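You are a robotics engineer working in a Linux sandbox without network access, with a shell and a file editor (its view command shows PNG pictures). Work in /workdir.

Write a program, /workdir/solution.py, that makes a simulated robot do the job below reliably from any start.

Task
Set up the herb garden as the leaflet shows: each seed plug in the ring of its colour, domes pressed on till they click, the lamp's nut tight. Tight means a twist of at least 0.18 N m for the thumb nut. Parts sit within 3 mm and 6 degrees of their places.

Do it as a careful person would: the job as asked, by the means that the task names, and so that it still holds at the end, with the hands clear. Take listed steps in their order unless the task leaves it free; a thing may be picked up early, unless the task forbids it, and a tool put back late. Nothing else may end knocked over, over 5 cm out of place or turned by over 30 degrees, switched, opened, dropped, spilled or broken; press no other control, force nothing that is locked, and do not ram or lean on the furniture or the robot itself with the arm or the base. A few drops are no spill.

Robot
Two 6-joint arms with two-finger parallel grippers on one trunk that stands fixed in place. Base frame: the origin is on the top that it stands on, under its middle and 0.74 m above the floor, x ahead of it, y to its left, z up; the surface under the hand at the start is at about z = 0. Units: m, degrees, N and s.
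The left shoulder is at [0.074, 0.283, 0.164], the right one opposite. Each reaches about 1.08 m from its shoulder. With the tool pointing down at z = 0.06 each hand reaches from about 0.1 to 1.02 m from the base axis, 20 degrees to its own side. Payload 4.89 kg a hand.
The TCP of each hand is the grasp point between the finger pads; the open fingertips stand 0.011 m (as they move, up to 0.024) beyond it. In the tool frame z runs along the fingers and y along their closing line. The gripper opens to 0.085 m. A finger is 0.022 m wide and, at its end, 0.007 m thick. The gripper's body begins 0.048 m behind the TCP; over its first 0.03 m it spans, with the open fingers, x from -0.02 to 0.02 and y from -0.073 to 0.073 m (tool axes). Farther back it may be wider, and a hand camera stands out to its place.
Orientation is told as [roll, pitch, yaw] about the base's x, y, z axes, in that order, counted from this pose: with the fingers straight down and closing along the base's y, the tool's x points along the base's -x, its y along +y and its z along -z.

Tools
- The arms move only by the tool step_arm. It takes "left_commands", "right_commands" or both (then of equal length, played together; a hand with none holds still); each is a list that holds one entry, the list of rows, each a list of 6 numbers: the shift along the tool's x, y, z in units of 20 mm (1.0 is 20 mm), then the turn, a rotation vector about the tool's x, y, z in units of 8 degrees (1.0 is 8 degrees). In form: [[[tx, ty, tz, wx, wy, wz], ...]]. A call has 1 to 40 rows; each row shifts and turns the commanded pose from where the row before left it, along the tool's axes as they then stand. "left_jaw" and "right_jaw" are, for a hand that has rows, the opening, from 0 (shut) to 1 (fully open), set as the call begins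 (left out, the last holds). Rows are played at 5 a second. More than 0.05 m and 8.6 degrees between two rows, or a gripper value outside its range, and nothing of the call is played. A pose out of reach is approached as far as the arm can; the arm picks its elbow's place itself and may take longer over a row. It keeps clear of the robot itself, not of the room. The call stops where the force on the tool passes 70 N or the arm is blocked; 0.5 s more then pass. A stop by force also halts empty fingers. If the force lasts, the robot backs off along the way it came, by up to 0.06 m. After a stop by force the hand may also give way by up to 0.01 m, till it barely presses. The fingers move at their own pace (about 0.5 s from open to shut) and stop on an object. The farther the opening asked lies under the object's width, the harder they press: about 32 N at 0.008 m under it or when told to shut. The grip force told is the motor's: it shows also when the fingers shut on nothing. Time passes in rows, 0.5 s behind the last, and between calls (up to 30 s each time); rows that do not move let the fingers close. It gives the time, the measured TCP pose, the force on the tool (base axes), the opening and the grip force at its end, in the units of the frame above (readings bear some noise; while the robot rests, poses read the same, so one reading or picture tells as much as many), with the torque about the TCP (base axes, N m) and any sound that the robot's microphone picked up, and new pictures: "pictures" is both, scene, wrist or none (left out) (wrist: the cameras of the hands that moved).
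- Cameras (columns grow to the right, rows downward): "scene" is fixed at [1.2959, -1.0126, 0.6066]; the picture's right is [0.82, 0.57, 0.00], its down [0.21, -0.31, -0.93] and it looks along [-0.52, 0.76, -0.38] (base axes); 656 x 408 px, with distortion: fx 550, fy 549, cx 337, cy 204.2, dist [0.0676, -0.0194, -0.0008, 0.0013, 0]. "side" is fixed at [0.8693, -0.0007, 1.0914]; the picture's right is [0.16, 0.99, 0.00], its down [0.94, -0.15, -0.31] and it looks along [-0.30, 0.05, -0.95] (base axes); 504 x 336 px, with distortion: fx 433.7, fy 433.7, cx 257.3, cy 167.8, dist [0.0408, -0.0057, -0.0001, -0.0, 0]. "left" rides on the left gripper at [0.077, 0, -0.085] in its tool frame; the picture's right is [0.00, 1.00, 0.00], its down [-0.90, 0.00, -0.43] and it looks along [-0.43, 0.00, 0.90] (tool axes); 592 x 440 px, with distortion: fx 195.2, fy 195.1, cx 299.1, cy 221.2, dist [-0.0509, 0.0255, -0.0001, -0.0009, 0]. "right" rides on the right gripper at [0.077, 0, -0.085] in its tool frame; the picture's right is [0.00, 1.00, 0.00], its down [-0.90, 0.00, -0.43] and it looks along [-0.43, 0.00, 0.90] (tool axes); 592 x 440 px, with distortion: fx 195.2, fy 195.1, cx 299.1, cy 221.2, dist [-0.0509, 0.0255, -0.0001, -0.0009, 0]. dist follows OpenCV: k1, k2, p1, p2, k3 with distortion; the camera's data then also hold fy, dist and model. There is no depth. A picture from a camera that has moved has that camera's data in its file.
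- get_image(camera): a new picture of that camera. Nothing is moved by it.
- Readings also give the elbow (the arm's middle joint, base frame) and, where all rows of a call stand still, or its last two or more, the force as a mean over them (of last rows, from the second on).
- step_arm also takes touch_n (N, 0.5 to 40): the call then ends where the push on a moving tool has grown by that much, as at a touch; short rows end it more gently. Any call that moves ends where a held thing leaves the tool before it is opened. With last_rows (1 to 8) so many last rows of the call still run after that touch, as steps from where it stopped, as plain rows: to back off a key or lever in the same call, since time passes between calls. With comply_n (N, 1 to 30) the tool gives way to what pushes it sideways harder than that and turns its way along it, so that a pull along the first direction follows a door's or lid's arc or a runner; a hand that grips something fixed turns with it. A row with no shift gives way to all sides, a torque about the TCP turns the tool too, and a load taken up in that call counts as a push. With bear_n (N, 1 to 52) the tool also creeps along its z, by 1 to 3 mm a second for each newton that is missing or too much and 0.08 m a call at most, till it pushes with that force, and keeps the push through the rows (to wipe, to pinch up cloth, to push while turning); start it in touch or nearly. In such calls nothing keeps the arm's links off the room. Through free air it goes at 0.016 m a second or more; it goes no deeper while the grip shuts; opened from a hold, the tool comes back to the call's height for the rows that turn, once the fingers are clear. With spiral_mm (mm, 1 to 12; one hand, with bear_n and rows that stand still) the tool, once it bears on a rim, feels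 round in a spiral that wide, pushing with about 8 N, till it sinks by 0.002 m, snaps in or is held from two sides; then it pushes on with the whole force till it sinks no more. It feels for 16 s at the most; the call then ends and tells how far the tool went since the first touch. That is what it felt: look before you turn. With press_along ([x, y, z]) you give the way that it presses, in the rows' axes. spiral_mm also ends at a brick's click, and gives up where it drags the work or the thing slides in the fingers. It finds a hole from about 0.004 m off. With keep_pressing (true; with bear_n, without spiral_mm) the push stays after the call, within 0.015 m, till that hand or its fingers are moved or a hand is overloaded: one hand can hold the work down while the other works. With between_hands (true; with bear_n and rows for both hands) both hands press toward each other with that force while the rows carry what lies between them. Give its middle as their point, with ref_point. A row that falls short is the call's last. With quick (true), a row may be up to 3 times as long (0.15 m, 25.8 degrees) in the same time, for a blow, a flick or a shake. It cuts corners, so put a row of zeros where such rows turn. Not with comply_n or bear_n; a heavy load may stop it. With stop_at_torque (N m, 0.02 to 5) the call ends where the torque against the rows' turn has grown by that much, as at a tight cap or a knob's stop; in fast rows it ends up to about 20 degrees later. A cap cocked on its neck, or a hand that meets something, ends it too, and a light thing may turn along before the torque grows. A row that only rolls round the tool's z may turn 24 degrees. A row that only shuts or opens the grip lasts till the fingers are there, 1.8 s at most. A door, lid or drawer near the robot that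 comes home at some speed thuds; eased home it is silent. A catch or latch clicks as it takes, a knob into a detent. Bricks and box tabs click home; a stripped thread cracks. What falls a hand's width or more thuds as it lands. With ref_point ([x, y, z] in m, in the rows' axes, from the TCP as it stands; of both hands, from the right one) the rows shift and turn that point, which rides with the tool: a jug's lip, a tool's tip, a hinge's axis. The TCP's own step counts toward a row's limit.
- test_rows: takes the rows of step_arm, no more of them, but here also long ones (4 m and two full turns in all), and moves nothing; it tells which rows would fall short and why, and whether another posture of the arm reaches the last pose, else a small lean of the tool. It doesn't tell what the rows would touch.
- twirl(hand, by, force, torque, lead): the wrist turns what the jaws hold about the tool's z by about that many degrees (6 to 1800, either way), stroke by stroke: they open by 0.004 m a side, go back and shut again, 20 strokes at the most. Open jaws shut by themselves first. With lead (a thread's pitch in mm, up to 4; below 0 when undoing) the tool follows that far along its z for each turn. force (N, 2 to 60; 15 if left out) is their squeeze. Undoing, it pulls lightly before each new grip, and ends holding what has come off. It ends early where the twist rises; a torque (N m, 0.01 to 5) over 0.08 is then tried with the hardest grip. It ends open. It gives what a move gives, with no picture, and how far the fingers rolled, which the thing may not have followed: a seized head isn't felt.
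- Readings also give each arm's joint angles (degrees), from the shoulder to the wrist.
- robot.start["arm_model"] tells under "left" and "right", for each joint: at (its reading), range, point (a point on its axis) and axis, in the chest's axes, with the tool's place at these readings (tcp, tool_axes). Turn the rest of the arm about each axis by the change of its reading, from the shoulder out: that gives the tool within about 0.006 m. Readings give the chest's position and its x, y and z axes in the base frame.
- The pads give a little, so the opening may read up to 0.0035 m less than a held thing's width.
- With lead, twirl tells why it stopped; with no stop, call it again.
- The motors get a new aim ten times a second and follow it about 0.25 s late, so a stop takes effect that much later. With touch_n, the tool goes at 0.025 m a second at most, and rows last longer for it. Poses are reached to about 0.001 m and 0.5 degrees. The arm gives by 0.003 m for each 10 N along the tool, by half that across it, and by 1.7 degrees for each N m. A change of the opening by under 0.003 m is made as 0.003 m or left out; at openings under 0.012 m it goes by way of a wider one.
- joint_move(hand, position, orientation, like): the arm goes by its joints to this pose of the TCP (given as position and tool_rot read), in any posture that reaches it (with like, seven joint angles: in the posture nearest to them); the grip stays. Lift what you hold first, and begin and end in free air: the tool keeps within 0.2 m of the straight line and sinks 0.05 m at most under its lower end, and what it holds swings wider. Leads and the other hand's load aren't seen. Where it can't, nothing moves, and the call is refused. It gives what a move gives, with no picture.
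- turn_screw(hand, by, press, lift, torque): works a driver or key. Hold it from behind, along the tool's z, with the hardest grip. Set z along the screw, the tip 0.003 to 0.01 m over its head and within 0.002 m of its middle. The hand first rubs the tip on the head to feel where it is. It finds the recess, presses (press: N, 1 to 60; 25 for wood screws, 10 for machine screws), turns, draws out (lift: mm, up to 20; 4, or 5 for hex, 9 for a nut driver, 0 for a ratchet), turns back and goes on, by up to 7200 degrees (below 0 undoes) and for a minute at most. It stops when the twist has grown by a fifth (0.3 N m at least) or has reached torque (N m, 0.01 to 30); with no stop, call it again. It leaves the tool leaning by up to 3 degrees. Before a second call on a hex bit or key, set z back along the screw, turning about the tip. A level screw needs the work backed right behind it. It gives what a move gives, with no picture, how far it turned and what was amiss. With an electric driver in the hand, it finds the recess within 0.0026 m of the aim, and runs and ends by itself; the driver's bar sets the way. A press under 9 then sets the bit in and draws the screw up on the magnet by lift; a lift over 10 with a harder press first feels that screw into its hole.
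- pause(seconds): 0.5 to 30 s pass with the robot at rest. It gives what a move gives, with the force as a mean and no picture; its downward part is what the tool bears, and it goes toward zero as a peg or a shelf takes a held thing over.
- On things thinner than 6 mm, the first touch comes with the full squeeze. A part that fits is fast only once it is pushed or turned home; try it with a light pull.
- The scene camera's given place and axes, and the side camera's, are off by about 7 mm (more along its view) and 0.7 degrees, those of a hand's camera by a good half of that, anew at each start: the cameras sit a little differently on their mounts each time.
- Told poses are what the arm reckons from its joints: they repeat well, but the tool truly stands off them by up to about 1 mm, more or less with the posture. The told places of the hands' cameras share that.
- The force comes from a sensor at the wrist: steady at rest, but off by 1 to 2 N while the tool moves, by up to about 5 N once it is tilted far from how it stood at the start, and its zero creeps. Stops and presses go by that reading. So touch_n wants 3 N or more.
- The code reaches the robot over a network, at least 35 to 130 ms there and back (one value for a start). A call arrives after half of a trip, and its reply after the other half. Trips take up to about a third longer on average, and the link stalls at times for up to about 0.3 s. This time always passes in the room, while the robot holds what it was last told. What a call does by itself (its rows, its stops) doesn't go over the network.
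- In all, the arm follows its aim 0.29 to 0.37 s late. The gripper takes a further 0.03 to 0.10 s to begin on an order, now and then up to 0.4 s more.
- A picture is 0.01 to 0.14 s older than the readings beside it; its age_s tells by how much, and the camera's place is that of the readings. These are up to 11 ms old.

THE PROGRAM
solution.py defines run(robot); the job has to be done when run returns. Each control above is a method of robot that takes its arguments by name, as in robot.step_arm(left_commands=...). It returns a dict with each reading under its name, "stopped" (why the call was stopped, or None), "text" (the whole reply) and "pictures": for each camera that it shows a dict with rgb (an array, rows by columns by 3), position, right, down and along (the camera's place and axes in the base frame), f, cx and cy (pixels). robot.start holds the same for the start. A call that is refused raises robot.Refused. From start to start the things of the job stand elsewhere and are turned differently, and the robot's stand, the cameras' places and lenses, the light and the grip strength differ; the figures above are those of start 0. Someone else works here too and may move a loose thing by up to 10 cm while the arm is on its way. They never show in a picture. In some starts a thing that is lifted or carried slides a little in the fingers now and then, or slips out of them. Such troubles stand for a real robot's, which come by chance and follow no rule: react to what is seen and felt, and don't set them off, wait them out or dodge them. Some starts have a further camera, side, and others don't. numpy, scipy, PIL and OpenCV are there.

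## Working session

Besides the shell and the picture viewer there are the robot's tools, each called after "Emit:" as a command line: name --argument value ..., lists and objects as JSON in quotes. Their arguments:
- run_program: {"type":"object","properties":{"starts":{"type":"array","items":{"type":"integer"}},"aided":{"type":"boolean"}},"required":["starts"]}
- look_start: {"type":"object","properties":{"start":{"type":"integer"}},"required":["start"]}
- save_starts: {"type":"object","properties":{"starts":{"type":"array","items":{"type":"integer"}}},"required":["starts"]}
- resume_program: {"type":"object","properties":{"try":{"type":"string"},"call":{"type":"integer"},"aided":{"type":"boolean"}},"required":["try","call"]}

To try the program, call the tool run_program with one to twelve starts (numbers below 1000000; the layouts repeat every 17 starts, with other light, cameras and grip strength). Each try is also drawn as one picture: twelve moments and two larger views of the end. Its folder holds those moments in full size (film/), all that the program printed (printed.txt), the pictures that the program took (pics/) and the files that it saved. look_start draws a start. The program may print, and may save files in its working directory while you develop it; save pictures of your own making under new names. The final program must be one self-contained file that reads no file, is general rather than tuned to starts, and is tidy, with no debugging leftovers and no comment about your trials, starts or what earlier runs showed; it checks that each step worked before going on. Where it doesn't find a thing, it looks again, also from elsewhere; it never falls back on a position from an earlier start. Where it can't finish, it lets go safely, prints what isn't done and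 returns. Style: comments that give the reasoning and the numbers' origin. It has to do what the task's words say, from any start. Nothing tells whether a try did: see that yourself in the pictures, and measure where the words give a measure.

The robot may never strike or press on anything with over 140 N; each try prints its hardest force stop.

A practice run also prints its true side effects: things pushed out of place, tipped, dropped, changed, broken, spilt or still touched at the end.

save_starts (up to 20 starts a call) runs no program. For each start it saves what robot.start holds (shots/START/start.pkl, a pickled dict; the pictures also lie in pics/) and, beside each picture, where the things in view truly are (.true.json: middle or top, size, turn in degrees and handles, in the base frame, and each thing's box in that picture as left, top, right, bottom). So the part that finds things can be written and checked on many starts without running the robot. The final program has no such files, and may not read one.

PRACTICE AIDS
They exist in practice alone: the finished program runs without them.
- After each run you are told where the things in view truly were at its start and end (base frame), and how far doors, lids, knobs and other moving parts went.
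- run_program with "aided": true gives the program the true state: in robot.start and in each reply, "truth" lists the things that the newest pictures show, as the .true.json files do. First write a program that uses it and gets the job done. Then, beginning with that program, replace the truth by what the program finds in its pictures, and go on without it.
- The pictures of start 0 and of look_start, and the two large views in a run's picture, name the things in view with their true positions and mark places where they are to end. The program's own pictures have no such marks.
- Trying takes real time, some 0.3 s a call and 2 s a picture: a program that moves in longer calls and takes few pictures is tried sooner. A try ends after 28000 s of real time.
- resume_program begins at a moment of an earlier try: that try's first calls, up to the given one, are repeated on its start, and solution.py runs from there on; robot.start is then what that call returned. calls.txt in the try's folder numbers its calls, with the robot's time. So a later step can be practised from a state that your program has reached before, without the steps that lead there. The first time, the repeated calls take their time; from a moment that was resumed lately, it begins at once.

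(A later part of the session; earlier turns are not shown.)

```bash
cd /workdir && cat dev/meas.py && cat dev/c2.py | head -120 && cat dev/mont.py
```

```text
import numpy as np, json, cv2
from scipy.spatial.transform import Rotation as Rot
from scipy.optimize import least_squares
from scipy.ndimage import map_coordinates
class V:
        s.name=path; j=json.load(open(path+'.json')); s.j=j
        s.rgb=cv2.imread(path+'.png')[:,:,::-1].copy()
        s.lab=cv2.cvtColor(s.rgb.astype(np.float32)/255,cv2.COLOR_RGB2Lab)
        U,_,Vt=np.linalg.svd(np.column_stack([j['right'],j['down'],j['along']])); s.R0=U@Vt; s.p0=np.array(j['position'])
        s.mount(np.zeros(6))
    def mount(s,m):
        s.R=s.R0@Rot.from_rotvec(m[3:6]).as_matrix(); s.p=s.p0+s.R0@m[:3]
    def proj(s,P):
        j=s.j;q=(np.asarray(P)-s.p)@s.R; x,y=q[...,0]/q[...,2],q[...,1]/q[...,2]
        k1,k2,p1,p2,k3=j['dist']; r2=x*x+y*y; g=1+r2*(k1+r2*(k2+r2*k3))
        return np.stack([j['f']*(x*g+2*p1*x*y+p2*(r2+2*x*x))+j['cx'], j['fy']*(y*g+p1*(r2+2*y*y)+2*p2*x*y)+j['cy']],-1)
    def ray(s,uv):
        j=s.j;K=np.array([[j['f'],0,j['cx']],[0,j['fy'],j['cy']],[0,0,1]])
        x=cv2.undistortPointsIter(np.array(uv,float).reshape(-1,1,2),K,np.array(j['dist'],float),None,None,(3,50,1e-9)).reshape(-1,2)
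        return np.c_[x,np.ones(len(x))]@s.R.T
    def onz(s,uv,z):
        d=s.ray(uv); return s.p+d*((z-s.p[2])/d[:,2])[:,None]
    def ortho(s,c,yaw,z,w,h,res=0.00025):
        a=np.radians(yaw); ex=np.array([np.cos(a),np.sin(a),0]); ey=np.array([-np.sin(a),np.cos(a),0])
        X,Y=np.meshgrid(np.arange(-w/2,w/2,res),-np.arange(-h/2,h/2,res))
        uv=s.proj(np.array([c[0],c[1],z])+X[...,None]*ex+Y[...,None]*ey).astype(np.float32)
        return cv2.remap(s.rgb,uv[...,0],uv[...,1],cv2.INTER_CUBIC)
def circ(x,y,z,r,n=40,a0=0,a1=360):
    a=np.radians(a0+(np.arange(n)+.5)*(a1-a0)/n)
    return np.c_[x+r*np.cos(a),y+r*np.sin(a),np.full(n,z)], np.c_[-np.sin(a),np.cos(a),0*a]
def seg(a,b,n=20):
    a,b=np.array(a,float),np.array(b,float); t=(np.arange(n)+.5)/n
    return a+t[:,None]*(b-a), np.tile((b-a)/np.linalg.norm(b-a),(n,1))
def rect(x0,x1,y0,y1,z,c=0.0,n=(20,10)):
    return [seg([x0+c,y0,z],[x1-c,y0,z],n[0]),seg([x1,y0+c,z],[x1,y1-c,z],n[1]),seg([x1-c,y1,z],[x0+c,y1,z],n[0]),seg([x0,y1-c,z],[x0,y0+c,z],n[1])]
def place(es,x,y,yaw):
    R=Rot.from_euler('z',yaw,degrees=True).as_matrix()
    return np.vstack([e[0] for e in es])@R.T+[x,y,0], np.vstack([e[1] for e in es])@R.T
def search(v,P,T,L,wts=(1,1,1)):
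    u=v.proj(P); t=v.proj(P+T*1e-4)-u; t/=np.linalg.norm(t,axis=1)[:,None]; n=np.c_[t[:,1],-t[:,0]]
    s=np.arange(-L-1,L+1.01,.25)
    q=u[:,None]+s[None,:,None]*n[:,None]
    pr=0
    for k in(-1,0,1):
        qq=q+k*t[:,None]
        pr=pr+np.stack([map_coordinates(v.lab[...,c],[qq[...,1],qq[...,0]],order=1,mode='nearest')*wts[c] for c in range(3)],-1)/3
    g=np.linalg.norm(pr[:,6:]-pr[:,:-6],axis=2); s2=s[3:-3]
    i=np.argmax((g*np.exp(-.5*(s2/(L*1.2))**2))[:,1:-1],1)+1; k=np.arange(len(i))
    ok=(i>1)&(i<len(s2)-2)
    gm=g[k,i]
    w=np.clip(g-0.6*gm[:,None],0,None)*(np.abs(s2[None]-s2[i][:,None])<1.6)
    off=(w*s2).sum(1)/(w.sum(1)+1e-9)
    H,W=v.rgb.shape[:2]
    ok&=(gm>4)&(u[:,0]>8)&(u[:,0]<W-8)&(u[:,1]>8)&(u[:,1]<250)&(((P-v.p)@v.R)[:,2]>0.02)
    return u+off[:,None]*n,n,ok
def bundle(par,free,jobs,Ls=(6,4,3,2,2),verbose=True,mk=lambda v:'m'):
    par=dict(par)
    def setm(p,v): v.mount(np.array([p.get(mk(v)+str(i),0) for i in range(6)])*[1e-3,1e-3,1e-3,np.pi/180,np.pi/180,np.pi/180])
    for L in Ls:
        obs=[]
        for v,fn in jobs:
            setm(par,v); P,T=fn(par); obs.append(search(v,P/1000,T,L))
        def res(x):
            p=dict(par); p.update(zip(free,x)); out=[]
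            for (v,fn),(q,n,ok) in zip(jobs,obs):
                setm(p,v); out.append(((v.proj(fn(p)[0]/1000)-q)*n).sum(1)[ok])
            return np.concatenate(out)
        r=least_squares(res,[par.get(k,0.0) for k in free],loss='cauchy',f_scale=max(.3,L/6),diff_step=None,x_scale='jac')
        par.update(zip(free,r.x))
    for v,fn in jobs: setm(par,v)
    sd=np.sqrt(np.diag(np.linalg.pinv(r.jac.T@r.jac)))*0.3
    if verbose:
        print('med res',np.median(np.abs(r.fun)).round(3),len(r.fun)); print(' '.join('%s=%.2f(%.2f)'%(k,x,e) for k,x,e in zip(free,r.x,sd)))
    return par
def draw(v,Ps,scale=4,pad=15,box=None):
    u=v.proj(np.vstack(Ps)); H,W=v.rgb.shape[:2]
    ins=(u[:,0]>0)&(u[:,0]<W)&(u[:,1]>0)&(u[:,1]<H); u=u[ins]
    x0,y0=np.maximum(u.min(0)-pad,0).astype(int); x1,y1=np.minimum(u.max(0)+pad,[W,H]).astype(int)
    if box: x0,y0,x1,y1=box
    im=cv2.resize(v.rgb[y0:y1,x0:x1],None,fx=scale,fy=scale,interpolation=cv2.INTER_CUBIC)
    for a in u: cv2.circle(im,(int(round((a[0]-x0+.5)*scale-.5)),int(round((a[1]-y0+.5)*scale-.5))),1,(255,0,0),-1)
    return im
def sheet(ims,out,W=1600):
    rows=[[]];x=0
    for i in ims:
        if x+i.shape[1]>W and rows[-1]: rows.append([]);x=0
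        rows[-1].append(i);x+=i.shape[1]+4
    Wm=max(sum(i.shape[1]+4 for i in r) for r in rows)
    m=np.zeros((sum(max(i.shape[0] for i in r)+4 for r in rows),Wm,3),np.uint8);y=0
    for r in rows:
        x=0
        for i in r: m[y:y+i.shape[0],x:x+i.shape[1]]=i;x+=i.shape[1]+4
        y+=max(i.shape[0] for i in r)+4
    cv2.imwrite(out,m[:,:,::-1])
from meas import *
out=[]
for s in range(17):
    v=V(f'../shots/{s}/pics/000_side'); v2=V(f'../shots/{s}/pics/000_scene')
    def model(p):
        x,y,a=p; R=Rot.from_euler('z',a,degrees=True).as_matrix()
        P=np.array([[-.21,-.0965,0.002],[.21,-.0965,.002],[.21,.040,.265],[-.21,.040,.265]])
        return P@R.T+[x,y,0]
    def score(p):
        C=model(p); sc=0
        for w in (v,v2):
            for i in range(4):
                a,b=C[i],C[(i+1)%4]; P=a+np.linspace(.05,.95,25)[:,None]*(b-a); c=C.mean(0); e=(b-a)/np.linalg.norm(b-a); n=(c-a)-e*((c-a)@e); n/=np.linalg.norm(n)
                ui=w.proj(P+n*.005); uo=w.proj(P-n*.005)
                g=lambda u: map_coordinates(w.wh,[u[:,1],u[:,0]],order=1,cval=np.nan)
                sc+=np.nansum(g(ui)-g(uo))
        return sc
    for w in(v,v2):
        c=w.rgb.astype(float)+4; w.wh=np.clip((np.log(c[...,2]/c[...,0])+.42)/.15,0,1)*np.clip((c[...,1]-70)/40,0,1)
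    best=max(((score((x,y,a)),x,y,a) for x in np.arange(.17,.31,.008) for y in np.arange(-.17,.03,.012) for a in range(75,108,4)))
    best=max(((score((best[1]+x,best[2]+y,best[3]+a)),best[1]+x,best[2]+y,best[3]+a) for x in np.arange(-.006,.007,.002) for y in np.arange(-.009,.01,.003) for a in (-2,-1,0,1,2)))
    print(s,np.round(best,3)); out.append(best[1:])
np.save('../tmp/leaf.npy',out)
import sys
from PIL import Image, ImageDraw
def mont(files, out, cols=3, scale=1.0, crop=None):
    ims=[Image.open(f).convert('RGB') for f in files]
    if crop: ims=[i.crop(crop) for i in ims]
    w,h=max(i.width for i in ims),max(i.height for i in ims)
    w,h=int(w*scale),int(h*scale)
    rows=(len(ims)+cols-1)//cols
    m=Image.new('RGB',(w*cols,h*rows))
    for k,(i,f) in enumerate(zip(ims,files)):
        i=i.resize((int(i.width*scale),int(i.height*scale)),Image.LANCZOS)
        ImageDraw.Draw(i).text((3,3),f.split('/')[-1],fill=(255,255,0))
        m.paste(i,((k%cols)*w,(k//cols)*h))
    m.save(out)
if __name__=='__main__':
    out,cols,scale,crop=sys.argv[1],int(sys.argv[2]),float(sys.argv[3]),sys.argv[4]
    mont(sys.argv[5:],out,cols,scale,None if crop=='-' else tuple(map(int,crop.split(','))))
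```

View /workdir/start0/pics/000_scene.png

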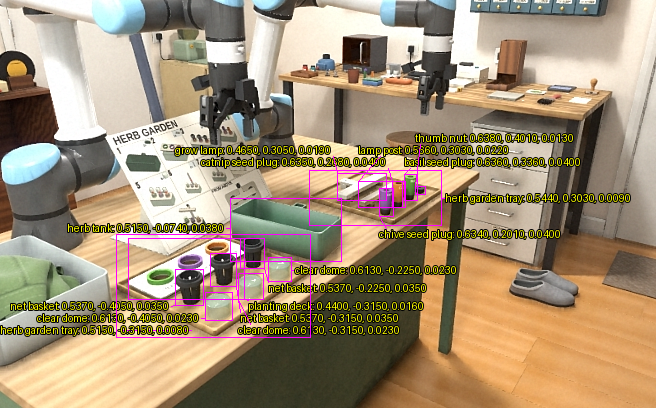

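```bash
cd /workdir && python3 dev/mont.py tmp/a.png 3 1.0 - runs/002_start0/pics/002_right.png runs/002_start0/pics/008_right.png runs/002_start0/pics/014_right.png runs/002_start0/pics/020_right.png runs/002_start0/pics/032_left.png runs/002_start0/pics/040_left.png runs/002_start0/pics/046_left.png shots/0/pics/000_right.png shots/0/pics/000_left.png; cat dev/e2.py | head -80; cat shots/0/pics/000_right.true.json | head -c 3000
```

```text
def rz(a):
    return Rot.from_euler('z', a, degrees=True).as_matrix()
TANK = np.array([0.5157, -0.0858, 0]); TA = 6.75
def tk(x, y, z): return TANK + rz(TA) @ np.array([x, y, z])
def tr(r, *names):
    for t in r.get('truth', []):
        if any(n in t['name'] for n in names): print('      truth', t['name'], t['centre'], t['yaw'], t['tilt'], t['foot_top_z'])
def run(robot):
    L, A = Arm(robot, 'left'), Arm(robot, 'right')
    # finger length at several widths: touch the tray-free table
    A.go([0.62, -0.55, 0.06], ori(0))
    for w in (0.085, 0.055, 0.03):
        A.go([0.62, -0.55, 0.035], ori(0), jaw=w, still=3)
        A.go([0.62, -0.55, 0.0], ori(0), step=0.002, touch_n=4)
        A.go(A.p + [0, 0, 0.01])
    A.go([0.62, -0.55, 0.15], ori(0), jaw=0.075)
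    # deck
    c = np.array([0.4331, -0.3152, 0])
    A.go(c + [0, 0, 0.15], ori(0), still=2)
    A.go(c + [0, 0, 0.05], ori(0), still=2)
    A.go(c + [0, 0, 0.036], ori(0), step=0.003, touch_n=5)
    A.go(jaw=0.0, still=4); tr(A.snap(), 'deck')
    A.go(A.p + [0, 0, 0.1], step=0.015, still=2); tr(A.snap(), 'deck')
    robot.pause(seconds=1)
    A.go(tk(0, 0.006, 0.14), ori(TA - 90), still=2, turn=5, step=0.025); tr(A.snap(), 'deck', 'tank')
    A.go(tk(0, 0.006, 0.112), ori(TA - 90), still=2, step=0.01)
    A.go(tk(0, 0.006, 0.09), ori(TA - 90), step=0.002, touch_n=6); tr(A.snap(), 'deck', 'tank')
    A.go(jaw=0.075, still=3)
    A.go(A.p + [0, 0, 0.06], still=2); tr(A.snap(), 'deck', 'tank')
    # baskets
    for k in (-1, 0, 1):
        c = np.array([0.5362, -0.315 + 0.0897*k, 0])
        A.go(c + [0, 0, 0.17], ori(90), jaw=0.07)
        A.go(c + [0, 0, 0.066], ori(90), step=0.02, still=2)
        A.go(jaw=0.0, still=4)
        A.go(A.p + [0, 0, 0.11], step=0.02)
        A.go(tk(0.08*k, 0.006, 0.175), ori(TA), still=2); tr(A.snap(), 'basket')
        A.go(tk(0.08*k, 0.006, 0.125), ori(TA), step=0.01)
        A.go(tk(0.08*k, 0.006, 0.095), ori(TA), step=0.002, touch_n=5)
        A.go(jaw=0.07, still=3)
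        A.go(A.p + [0, 0, 0.06], still=2); tr(A.snap(), 'basket')
    A.go([0.55, -0.4, 0.22], ori(0))
    for k, c in ((-1, [0.636, 0.336, 0]), (0, [0.634, 0.201, 0]), (1, [0.635, 0.268, 0])):
        c = np.array(c)
        L.go(c + [0, 0, 0.2], ori(-90), jaw=0.055)
        L.go(c + [0, 0, 0.087], ori(-90), step=0.02, still=2)
        L.go(jaw=0.030, still=4)
        L.go(L.p + [0, 0, 0.12], step=0.02)
        L.go(tk(0.08*k, 0.006, 0.205), ori(TA), still=2); tr(L.snap(), 'plug')
        L.go(tk(0.08*k, 0.006, 0.15), ori(TA), step=0.01)
        L.go(tk(0.08*k, 0.006, 0.11), ori(TA), step=0.002, touch_n=5)
        L.go(jaw=0.055, still=3)
        L.go(L.p + [0, 0, 0.07], still=2); tr(L.snap(), 'plug', 'basket')
    L.go([0.55, 0.3, 0.22], ori(0))
    for k in (-1, 0, 1):
        c = np.array([0.6126, -0.315 + 0.0897*k, 0])
        A.go(c + [0, 0, 0.17], ori(90), jaw=0.07)
        A.go(c + [0, 0, 0.035], ori(90), step=0.02, still=2)
        A.go(jaw=0.0, still=4)
        A.go(A.p + [0, 0, 0.14], step=0.02)
        A.go(tk(0.08*k, 0.006, 0.175), ori(TA), still=2); tr(A.snap(), 'dome')
        A.go(tk(0.08*k, 0.006, 0.145), ori(TA), step=0.01)
        A.go(tk(0.08*k, 0.006, 0.11), ori(TA), step=0.002, touch_n=4)
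        for f in (8, 14, 20, 28):
            r = A.go(still=3, bear_n=f)
            if 'click' in r['text']: break
        A.go(jaw=0.07, still=3)
        A.go(A.p + [0, 0, 0.07], still=2); tr(A.snap(), 'dome')
    A.go([0.55, -0.4, 0.22], ori(0))
{"time_s": 0.0, "things": [{"name": "herb tank", "centre": [0.515, -0.074, 0.038], "size": [0.26, 0.133, 0.075], "yaw": 7.0, "tilt": 0, "foot_top_z": [0.0, 0.075], "box": [346, 91, 437, 252]}, {"name": "planting deck", "centre": [0.44, -0.315, 0.016], "size": [0.26, 0.11, 0.021], "yaw": 90.0, "tilt": 0, "foot_top_z": [0.005, 0.026], "box": [177, 99, 330, 167]}, {"name": "net basket", "centre": [0.537, -0.405, 0.035], "size": [0.052, 0.052, 0.059], "yaw": 90.0, "tilt": 0, "foot_top_z": [0.005, 0.064], "box": [192, 179, 226, 207]}, {"name": "basil seed plug", "centre": [0.636, 0.336, 0.04], "size": [0.035, 0.035, 0.07], "yaw": 89.0, "tilt": 0, "foot_top_z": [0.005, 0.075], "box": [548, 225, 608, 256]}, {"name": "net basket", "centre": [0.537, -0.315, 0.035], "size": [0.052, 0.052, 0.059], "yaw": 90.0, "tilt": 0, "foot_top_z": [0.005, 0.064], "box": [241, 179, 270, 208]}, {"name": "chive seed plug", "centre": [0.634, 0.201, 0.04], "size": [0.035, 0.035, 0.07], "yaw": 89.0, "tilt": 0, "foot_top_z": [0.005, 0.075], "box": [485, 224, 536, 253]}, {"name": "net basket", "centre": [0.537, -0.225, 0.035], "size": [0.052, 0.052, 0.059], "yaw": 90.0, "tilt": 0, "foot_top_z": [0.005, 0.064], "box": [291, 179, 320, 208]}, {"name": "catnip seed plug", "centre": [0.635, 0.268, 0.04], "size": [0.035, 0.035, 0.07], "yaw": 89.0, "tilt": 0, "foot_top_z": [0.005, 0.075], "box": [515, 224, 576, 255]}, {"name": "lamp post", "centre": [0.566, 0.303, 0.022], "size": [0.022, 0.014, 0.227], "yaw": 179.0, "tilt": 90, "foot_top_z": [0.015, 0.029], "box":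 [503, 195, 608, 210]}, {"name": "grow lamp", "centre": [0.465, 0.305, 0.019], "size": [0.22, 0.093, 0.028], "yaw": 89.0, "tilt": 0, "foot_top_z": [0.005, 0.033], "box": [524, 118, 614, 178]}, {"name": "clear dome", "centre": [0.613, -0.405, 0.023], "size": [0.048, 0.048, 0.036], "yaw": 90.0, "tilt": 0, "foot_top_z": [0.005, 0.041], "box": [207, 210, 234, 236]}, {"name": "clear dome", "centre": [0.613, -0.315, 0.023], "size": [0.048, 0.048, 0.036], "yaw": 90.0, "tilt": 0, "foot_top_z": [0.005, 0.041], "box": [250, 210, 274, 236]}, {"name": "clear dome", "centre": [0.613, -0.225, 0.023], "size": [0.048, 0.048, 0.036], "yaw": 90.0, "tilt": 0, "foot_top_z": [0.005, 0.041], "box": [293, 210, 316, 236]}, {"name": "thumb nut", "centre": [0.638, 0.401, 0.013], "size": [0.029, 0.029, 0.016], "yaw": 89.0, "tilt": 0, "foot_top_z": [0.005, 0.021], "box": [583, 226, 608, 237]}, {"name": "herb garden tray", "centre": [0.515, -0.315, 0.008], "size": [0.29, 0.29, 0.016], "yaw": 90.0, "tilt": 0, "foot_top_z": [0.0, 0.016], "box": [166, 89, 340, 241]}, {"name": "herb garden tray", "centre": [0.544, 0.303, 0.009], "size": [0.29, 0.29, 0.017], "yaw": 89.0, "tilt": 0, "foot_top_z": [0.0, 0.017], "box": [463, 99, 616, 254]}]}
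```

View /workdir/tmp/a.png

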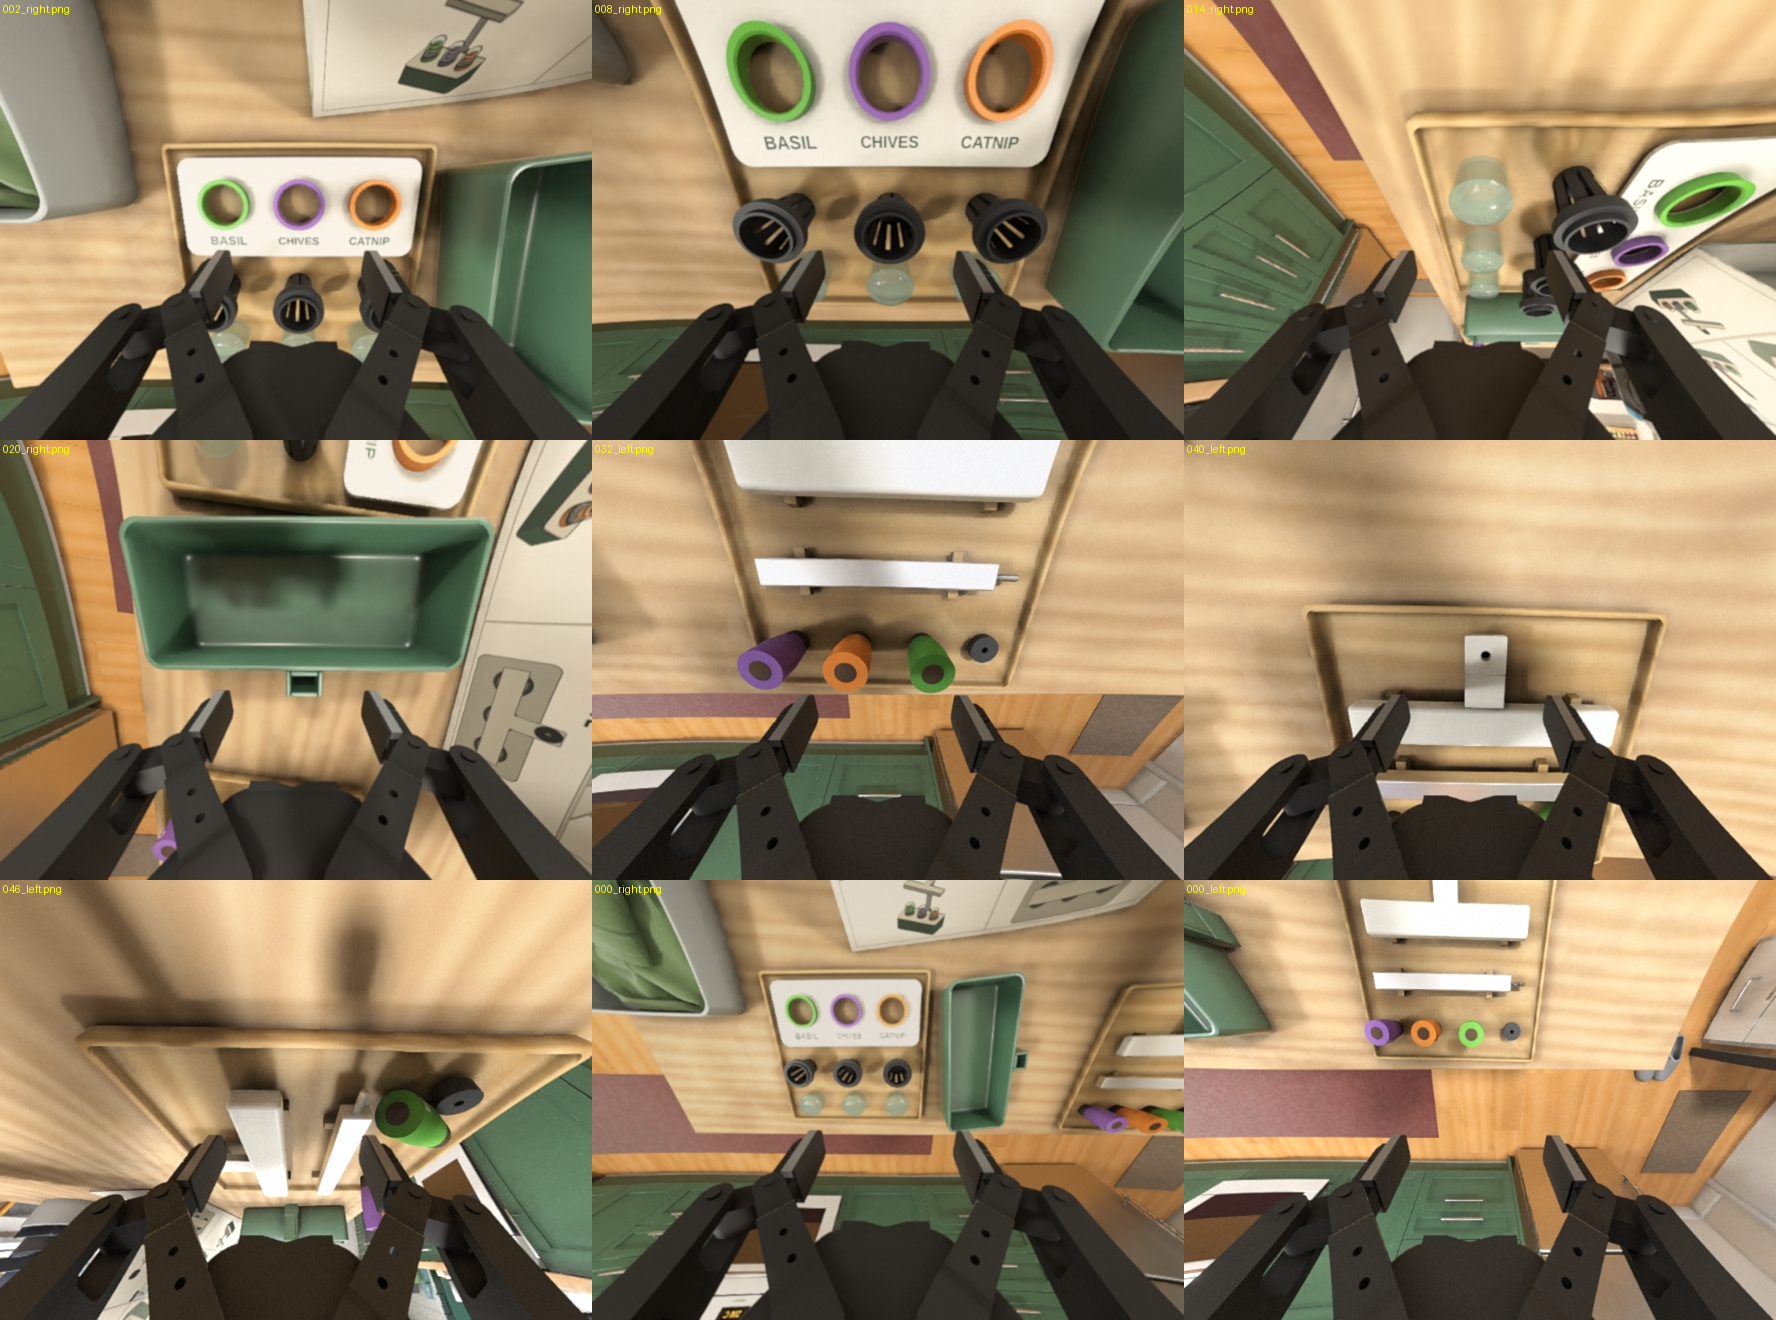

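```bash
cd /workdir && python3 dev/mont.py tmp/a.png 4 0.8 0,0,592,290 $(for i in 1 2 3 4 5 6 7 8 9 10 11 12 13 14 15 16; do echo shots/$i/pics/000_right.png; done); python3 dev/mont.py tmp/b.png 4 0.8 0,0,592,290 $(for i in 1 2 3 4 5 6 7 8 9 10 11 12 13 14 15 16; do echo shots/$i/pics/000_left.png; done)
```

```text
(no output)
```

View /workdir/tmp/a.png

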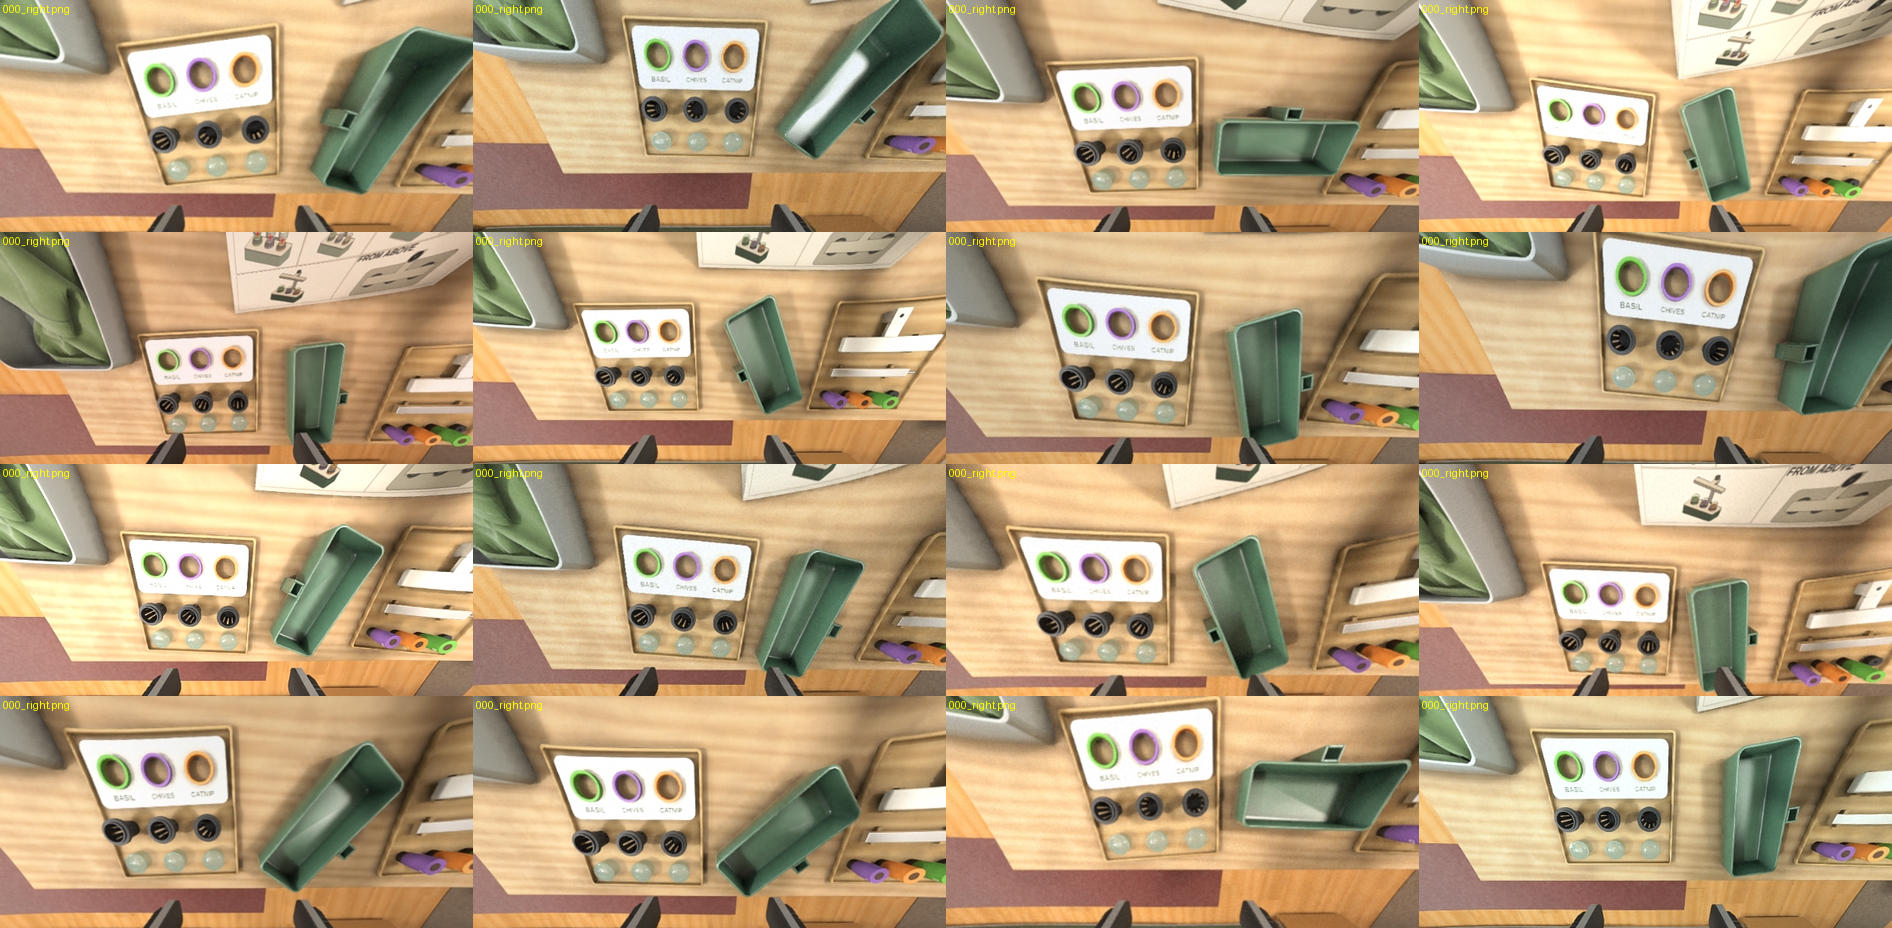

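View /workdir/tmp/b.png

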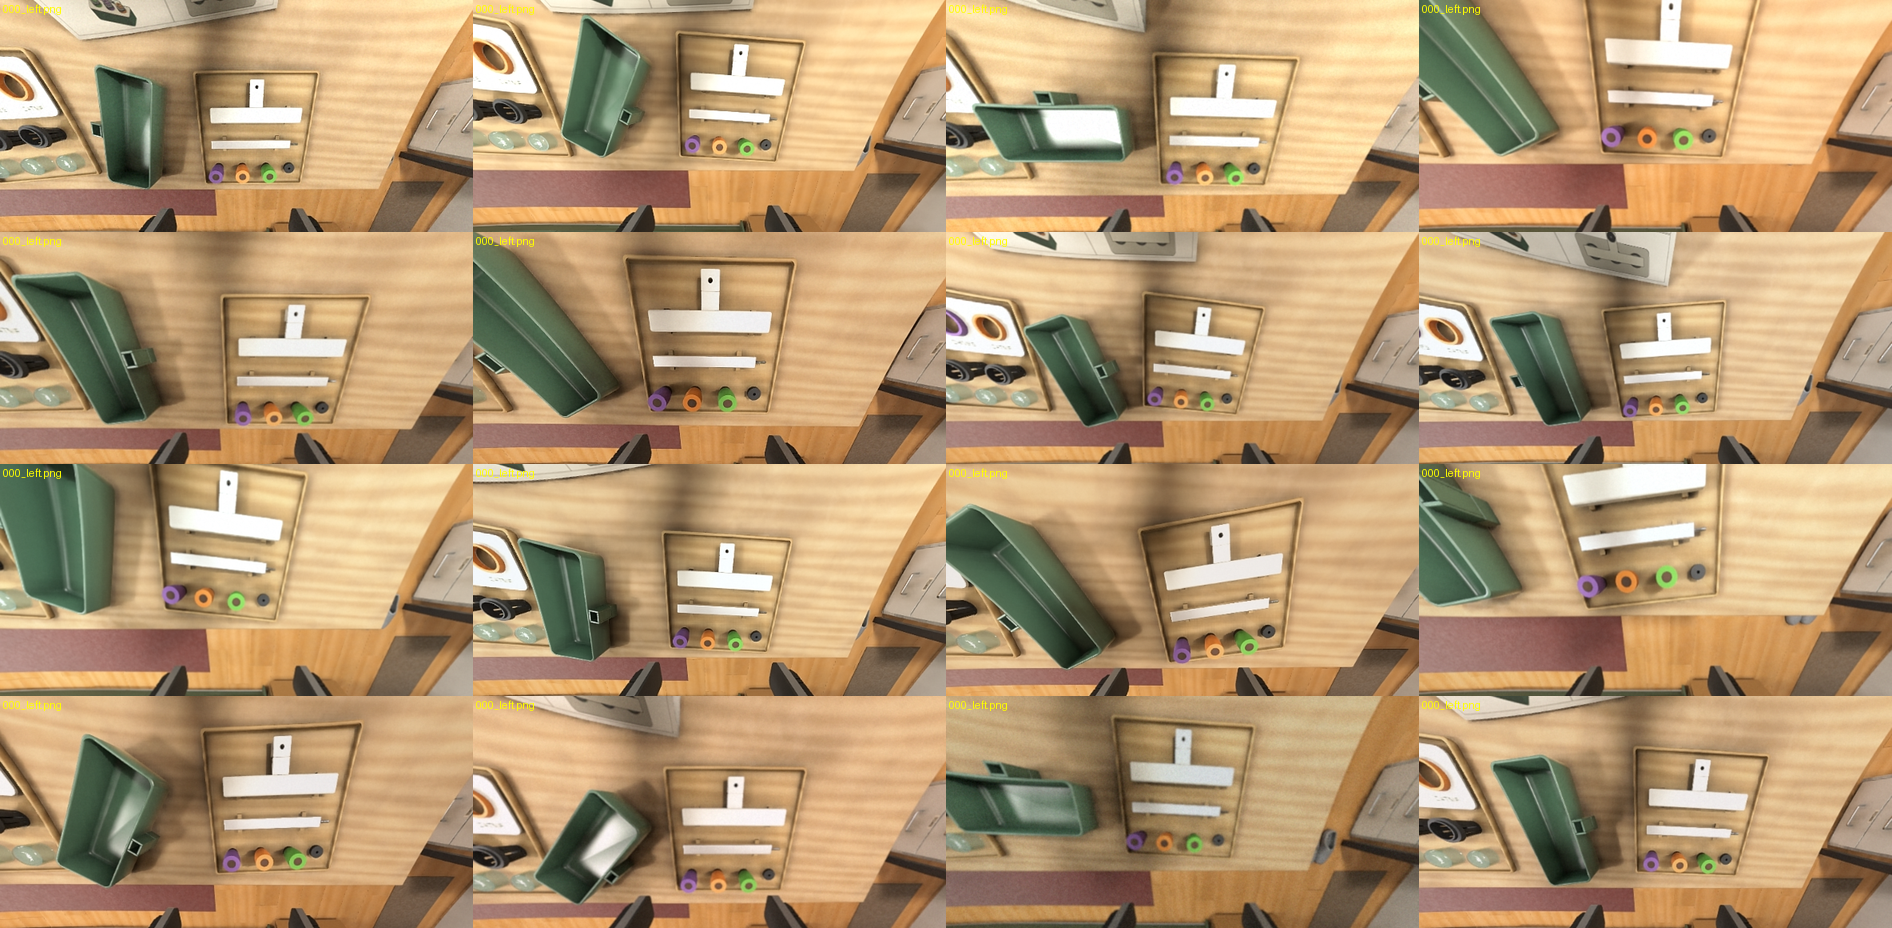

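```bash
cd /workdir && python3 -c "
import pickle,numpy as np,json
s=pickle.load(open('shots/0/start.pkl','rb'))
print(s.keys()); 
for h in ('left','right'):
    print(h, json.dumps(s['arm_model'][h]))
print({k:v for k,v in s['pictures']['left'].items() if k!='rgb'})
print(np.round(np.load('tmp/leaf.npy'),3))
for i in range(17):
    t=json.load(open(f'shots/{i}/pics/000_side.true.json'))['things']
    print(i,[(x['centre'][:2],x['yaw']) for x in t if x['name'] in('herb tank',)], [(x['name'],x['centre'],x['yaw']) for x in t if 'leaf' in x['name'] or 'card' in x['name']])
"; cat dev/m1.py | head -60; cat dev/e3.py dev/e4.py dev/e5.py dev/e6.py
```

```text
dict_keys(['stopped', 'text', 't', 'left_position', 'left_tool_rot', 'left_ft_force', 'left_moment', 'left_width', 'left_finger_force', 'left_joint angles', 'left_elbow', 'right_position', 'right_tool_rot', 'right_ft_force', 'right_moment', 'right_width', 'right_finger_force', 'right_joint angles', 'right_elbow', 'chest position', 'chest axes', 'pictures', 'arm_model'])
left {"at": [-5.87, 16.67, 0.0, 80.94, 97.59, 90.01, -5.89], "range": [[-170.0, 170.0], [-95.0, 112.0], [0.0, 0.0], [2.0, 164.0], [-66.0, 273.0], [-170.0, 170.0], [-175.0, 175.0]], "point": [[0.06, 0.42, 0.0], [0.0741, 0.2827, 0.0], [0.0741, 0.2827, 0.0], [0.182, 0.4255, 0.4072], [0.5685, 0.4653, 0.3552], [0.5815, 0.3389, 0.3552], [0.6809, 0.3492, 0.2552]], "axis": [[0.0, 0.0, -1.0], [-0.1023, 0.9948, 0.0], [0.0, 0.0, 0.0], [-0.1023, 0.9948, 0.0], [0.1023, -0.9948, 0.0], [0.9948, 0.1023, -0.0004], [0.0005, -0.0002, 1.0]], "slides": [false, false, false, false, false, false, false], "tcp": [0.6809, 0.3492, 0.1131], "tool_axes": [[-1.0, 0.0004, 0.0005], [0.0004, 1.0, 0.0002], [-0.0005, 0.0002, -1.0]]}
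right {"at": [6.28, -3.08, 0.0, 99.66, 96.6, 90.0, 6.3], "range": [[-170.0, 170.0], [-95.0, 112.0], [0.0, 0.0], [2.0, 164.0], [-66.0, 273.0], [-170.0, 170.0], [-175.0, 175.0]], "point": [[0.06, -0.42, 0.0], [0.0449, -0.2828, 0.0], [0.0449, -0.2828, 0.0], [0.0365, -0.4155, 0.4244], [0.4236, -0.3729, 0.3795], [0.4097, -0.2467, 0.3795], [0.5092, -0.2358, 0.2795]], "axis": [[0.0, 0.0, 1.0], [-0.1094, 0.994, 0.0], [0.0, 0.0, 0.0], [-0.1094, 0.994, 0.0], [0.1094, -0.994, 0.0], [-0.994, -0.1094, -0.0003], [0.0003, 0.0001, -1.0]], "slides": [false, false, false, false, false, false, false], "tcp": [0.5092, -0.2357, 0.1375], "tool_axes": [[-1.0, 0.0004, -0.0003], [0.0004, 1.0, 0.0001], [0.0003, 0.0001, -1.0]]}
{'position': array([0.6037, 0.3494, 0.3619]), 'right': array([0.0019, 1.    , 0.0011]), 'down': array([ 0.903 , -0.0021,  0.4297]), 'along': array([ 4.297e-01,  2.000e-04, -9.030e-01]), 'f': 195.2, 'cx': 299.1, 'cy': 221.2, 'fy': 195.1, 'dist': array([-0.0509,  0.0255, -0.0001, -0.0009,  0.    ]), 'model': 'radial', 'age_s': 0.029}
[[ 2.18e-01 -1.10e-01  9.30e+01]
 [ 2.20e-01  1.60e-02  9.60e+01]
 [ 2.00e-01  2.80e-02  9.20e+01]
 [ 1.74e-01 -1.31e-01  8.60e+01]
 [ 2.28e-01 -2.30e-02  9.70e+01]
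 [ 2.02e-01 -1.40e-01  9.80e+01]
 [ 1.98e-01 -1.40e-02  8.90e+01]
 [ 2.08e-01 -2.90e-02  8.90e+01]
 [ 2.36e-01  1.00e-03  8.10e+01]
 [ 2.24e-01  3.10e-02  8.70e+01]
 [ 2.02e-01 -8.90e-02  9.80e+01]
 [ 2.06e-01 -6.80e-02  1.01e+02]
 [ 1.68e-01 -6.80e-02  8.90e+01]
 [ 1.66e-01 -2.30e-02  9.00e+01]
 [ 1.92e-01 -8.00e-03  8.30e+01]
 [ 2.14e-01 -1.13e-01  9.70e+01]
 [ 2.22e-01 -3.80e-02  9.90e+01]]
0 [([0.515, -0.074], 7.0)] []
1 [([0.528, -0.111], 166.0)] []
2 [([0.463, -0.093], -33.0)] []
3 [([0.512, -0.121], 90.0)] []
4 [([0.532, -0.114], -158.0)] []
5 [([0.518, -0.142], 7.0)] []
6 [([0.518, -0.066], -152.0)] []
7 [([0.548, -0.097], 16.0)] []
8 [([0.549, -0.111], -172.0)] []
9 [([0.506, -0.037], 158.0)] []
10 [([0.544, -0.144], -12.0)] []
11 [([0.53, -0.132], -154.0)] []
12 [([0.482, -0.095], 12.0)] []
13 [([0.5, -0.055], -36.0)] []
14 [([0.546, -0.012], -47.0)] []
15 [([0.521, -0.013], 88.0)] []
16 [([0.524, -0.069], 8.0)] []
from meas import *
P='../runs/002_start0/pics/'
vs={k:V(P+k) for k in ['002_right','004_right','008_right','010_right','014_right','016_right','020_right','022_right','026_right']}
def deck(p): return place(rect(-p['dl'],p['dl'],-p['dw'],p['dw'],p['dz'],14),p['dx'],p['dy'],p['da'])
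def rin(p):
    return place([circ(k*p['rp'],p['ry'],p['rz'],p['ri']) for k in(-1,0,1)]+[circ(k*p['rp'],p['ry'],p['rz'],p['ro']) for k in(-1,0,1)],p['dx'],p['dy'],p['da'])
def tank(p): return place(rect(-p['tl'],p['tl'],-p['tw'],p['tw'],p['tz'],14),p['tx'],p['ty'],p['ta'])
par=dict(dl=130,dw=55,dz=16,dx=440,dy=-315,da=90,rp=75,ry=0,rz=26,ri=21,ro=26,tl=130,tw=55,tz=75,tx=516.4,ty=-85.4,ta=7)
M=['m%d'%i for i in range(6)]
jobs=[(vs[k],deck) for k in ['002_right','004_right','008_right','016_right','022_right','026_right']]+[(vs[k],tank) for k in ['020_right','022_right','026_right']]
par=bundle(par,M+['dx','dy','da','tx','ty','ta','dz'],jobs,(10,6,4,3))
jobs+=[(vs[k],rin) for k in ['002_right','004_right','008_right','016_right','022_right']]
par=bundle(par,M+['dx','dy','da','tx','ty','ta','dz','rp','ry','rz','ri','ro'],jobs,(3,2,2))
par=bundle(par,M+list(k for k in par if k[0]!='m'),jobs,(2,2))
sheet([draw(vs[k],[deck(par)[0]/1000,rin(par)[0]/1000],3) for k in ['004_right','008_right','016_right']]+[draw(vs['020_right'],[tank(par)[0]/1000],3)],'../tmp/a.png',2200)
import pickle; pickle.dump(par,open('../tmp/par1.pkl','wb'))
def run(robot):
    A = Arm(robot, 'right')
    for z in (0.15, 0.13, 0.11, 0.10, 0.09, 0.08, 0.066):
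        A.go([0.5362, -0.4047, z], ori(90), step=0.02, still=2, touch_n=3)
        r = A.snap()
        print([t['centre'] for t in r['truth'] if 'basket' in t['name']])
def hold(a, n, th):
    th = np.radians(th); z = -(np.sin(th)*a + np.cos(th)*n); x = -np.cos(th)*a + np.sin(th)*n
    return np.column_stack([x, np.cross(z, x), z])
def run(robot):
    L, A = Arm(robot, 'left'), Arm(robot, 'right')
    Z = np.array([0, 0, 1.0])
    a = rz(88.85) @ [1, 0, 0]
    R = hold(a, Z, 60)
    c = np.array([0.5659, 0.303, 0.024]) + 0.028*a
    g = c - R[:, 2]*0.014
    L.go(g + [0, 0, 0.12], R, jaw=0.045, still=1)
    L.go(g + [0, 0, 0.03], R, still=1, step=0.02); L.snap(); robot.get_image(camera='scene')
    L.go(g, R, step=0.003, touch_n=5)
    L.go(jaw=0, still=4); tr(L.snap(), 'post')
    L.go(L.p + [0, 0, 0.1], step=0.015, still=2); tr(L.snap(), 'post')
    n = rz(TA) @ [0, 1, 0]
    R2 = hold(Z, n, 60)
    def tcp(zf): return tk(0, 0.066, zf + 0.1415) + 0.002*n - R2[:, 2]*0.014
    L.go([0.55, 0.2, 0.30], R2, turn=5, step=0.02); 
    L.go(tcp(0.12), R2, still=2, step=0.025); tr(L.snap(), 'post')
    L.go(tcp(0.083), R2, still=2, step=0.01); tr(L.snap(), 'post', 'tank'); robot.get_image(camera='scene')
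    L.go(tcp(0.0), R2, step=0.0025, touch_n=4); tr(L.snap(), 'post', 'tank')
    L.go(still=4, bear_n=6, press_along=[float(v) for v in L.R.T @ -Z]); tr(L.snap(), 'post', 'tank')
    L.go(still=4, bear_n=15, spiral_mm=3, press_along=[float(v) for v in L.R.T @ -Z]); tr(L.snap(), 'post', 'tank')
    L.go(jaw=0.045, still=3)
    L.go(L.p - 0.08*L.R[:, 2], step=0.02, still=2); tr(L.snap(), 'post', 'tank')
def run(robot):
    L, A = Arm(robot, 'left'), Arm(robot, 'right')
    print([t for t in robot.start['truth'] if 'leaf' in t['name']])
    L.go(jaw=0.045, still=3)
    L.go(L.p - 0.13*L.R[:, 2], step=0.02, still=2)
    L.go([0.5, 0.2, 0.32], ori(-90))
    def lp(x, y, z): return np.array([0.465, 0.305, 0]) + rz(88.85) @ [x, y, z]
    L.go(lp(0, 0.0025, 0.15), ori(-1.15), jaw=0.055, still=1)
    L.go(lp(0, 0.0025, 0.065), ori(-1.15), step=0.02, still=1); L.snap()
    L.go(lp(0, 0.0025, 0.038), ori(-1.15), step=0.003, touch_n=5)
    L.go(jaw=0, still=4); tr(L.snap(), 'grow')
    L.go(L.p + [0, 0, 0.27], step=0.02, still=2); tr(L.snap(), 'grow')
    def at(z): return tk(0, 0.0665 - 0.031 + 0.0025, z)
    L.go(at(0.305), ori(TA - 90), step=0.025, turn=5, still=2); tr(L.snap(), 'grow', 'post')
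    L.go(at(0.29), ori(TA - 90), step=0.01, still=2); tr(L.snap(), 'grow', 'post'); robot.get_image(camera='scene')
    L.go(at(0.235), ori(TA - 90), step=0.0025, touch_n=4); tr(L.snap(), 'grow', 'post')
    L.go(still=4, bear_n=6); tr(L.snap(), 'grow', 'post')
    L.go(jaw=0.055, still=3)
    L.go(L.p + [0, 0, 0.05], step=0.02, still=2); tr(L.snap(), 'grow', 'post')
    L.go([0.6, 0.3, 0.31], ori(-45))
    c = np.array([0.638, 0.401, 0])
    L.go(c + [0, 0, 0.08], ori(0), still=2); L.snap()
    L.go(c + [0, 0, 0.033], ori(0), step=0.003, touch_n=5)
    L.go(jaw=0, still=4); tr(L.snap(), 'nut')
    L.go(L.p + [0, 0, 0.27], step=0.025, still=2); tr(L.snap(), 'nut')
    L.go(tk(0, 0.0665, 0.295), ori(TA - 90), step=0.025, still=2); tr(L.snap(), 'nut', 'post')
    L.go(tk(0, 0.0665, 0.26), ori(TA - 90), step=0.002, touch_n=4); tr(L.snap(), 'nut', 'post')
def run(robot):
    L, A = Arm(robot, 'left'), Arm(robot, 'right')
    L.go(L.p + [0, 0, 0.004])
    L.go([0.5088, -0.0222, 0.284], ori(TA - 90), still=2)
    L.go([0.5088, -0.0222, 0.27], ori(TA - 90), step=0.001, touch_n=4); tr(L.snap(), 'nut', 'post')
    L.go(still=3, bear_n=4); tr(L.snap(), 'nut', 'post')
    for i in range(5):
        r = robot.twirl(hand='left', by=1800 if i else 360, force=15, torque=0.25, lead=1.0)
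        L.take(r); show(r, 'left'); print([l for l in r['text'].split('\n') if not l.startswith(('left_','right_','chest','t:'))])
        tr(L.snap(), 'nut', 'post', 'grow', 'tank')
        if r['stopped']: break
```

```bash
cd /workdir && ls runs/006_start0/pics runs/007_start0/pics runs/003_start0/pics | tr '\n' ' '; python3 dev/mont.py tmp/a.png 4 0.8 - runs/006_start0/pics/*_left.png runs/007_start0/pics/2*_left.png
```

```text
runs/003_start0/pics: 000_left.json 000_left.png 000_right.json 000_right.png 000_scene.json 000_scene.png 000_side.json 000_side.png 020_right.json 020_right.png 023_right.json 023_right.png 027_right.json 027_right.png 030_right.json 030_right.png 034_right.json 034_right.png 042_right.json 042_right.png 049_right.json 049_right.png 057_right.json 057_right.png 063_right.json 063_right.png 071_right.json 071_right.png 077_right.json 077_right.png 086_left.json 086_left.png 092_left.json 092_left.png 099_left.json 099_left.png 105_left.json 105_left.png 113_left.json 113_left.png 118_left.json 118_left.png 127_right.json 127_right.png 137_right.json 137_right.png 144_right.json 144_right.png 154_right.json 154_right.png 161_right.json 161_right.png 171_right.json 171_right.png  runs/006_start0/pics: 179_left.json 179_left.png 180_scene.json 180_scene.png 183_left.json 183_left.png 185_left.json 185_left.png 189_left.json 189_left.png 191_left.json 191_left.png 192_scene.json 192_scene.png 194_left.json 194_left.png 196_left.json 196_left.png 199_left.json 199_left.png 202_left.json 202_left.png  runs/007_start0/pics: 198_left.json 198_left.png 204_left.json 204_left.png 208_left.json 208_left.png 210_left.json 210_left.png 212_left.json 212_left.png 214_left.json 214_left.png 215_scene.json 215_scene.png 217_left.json 217_left.png 219_left.json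 219_left.png 222_left.json 222_left.png 225_left.json 225_left.png 229_left.json 229_left.png 231_left.json 231_left.png 233_left.json 233_left.png 235_left.json 235_left.png 
```

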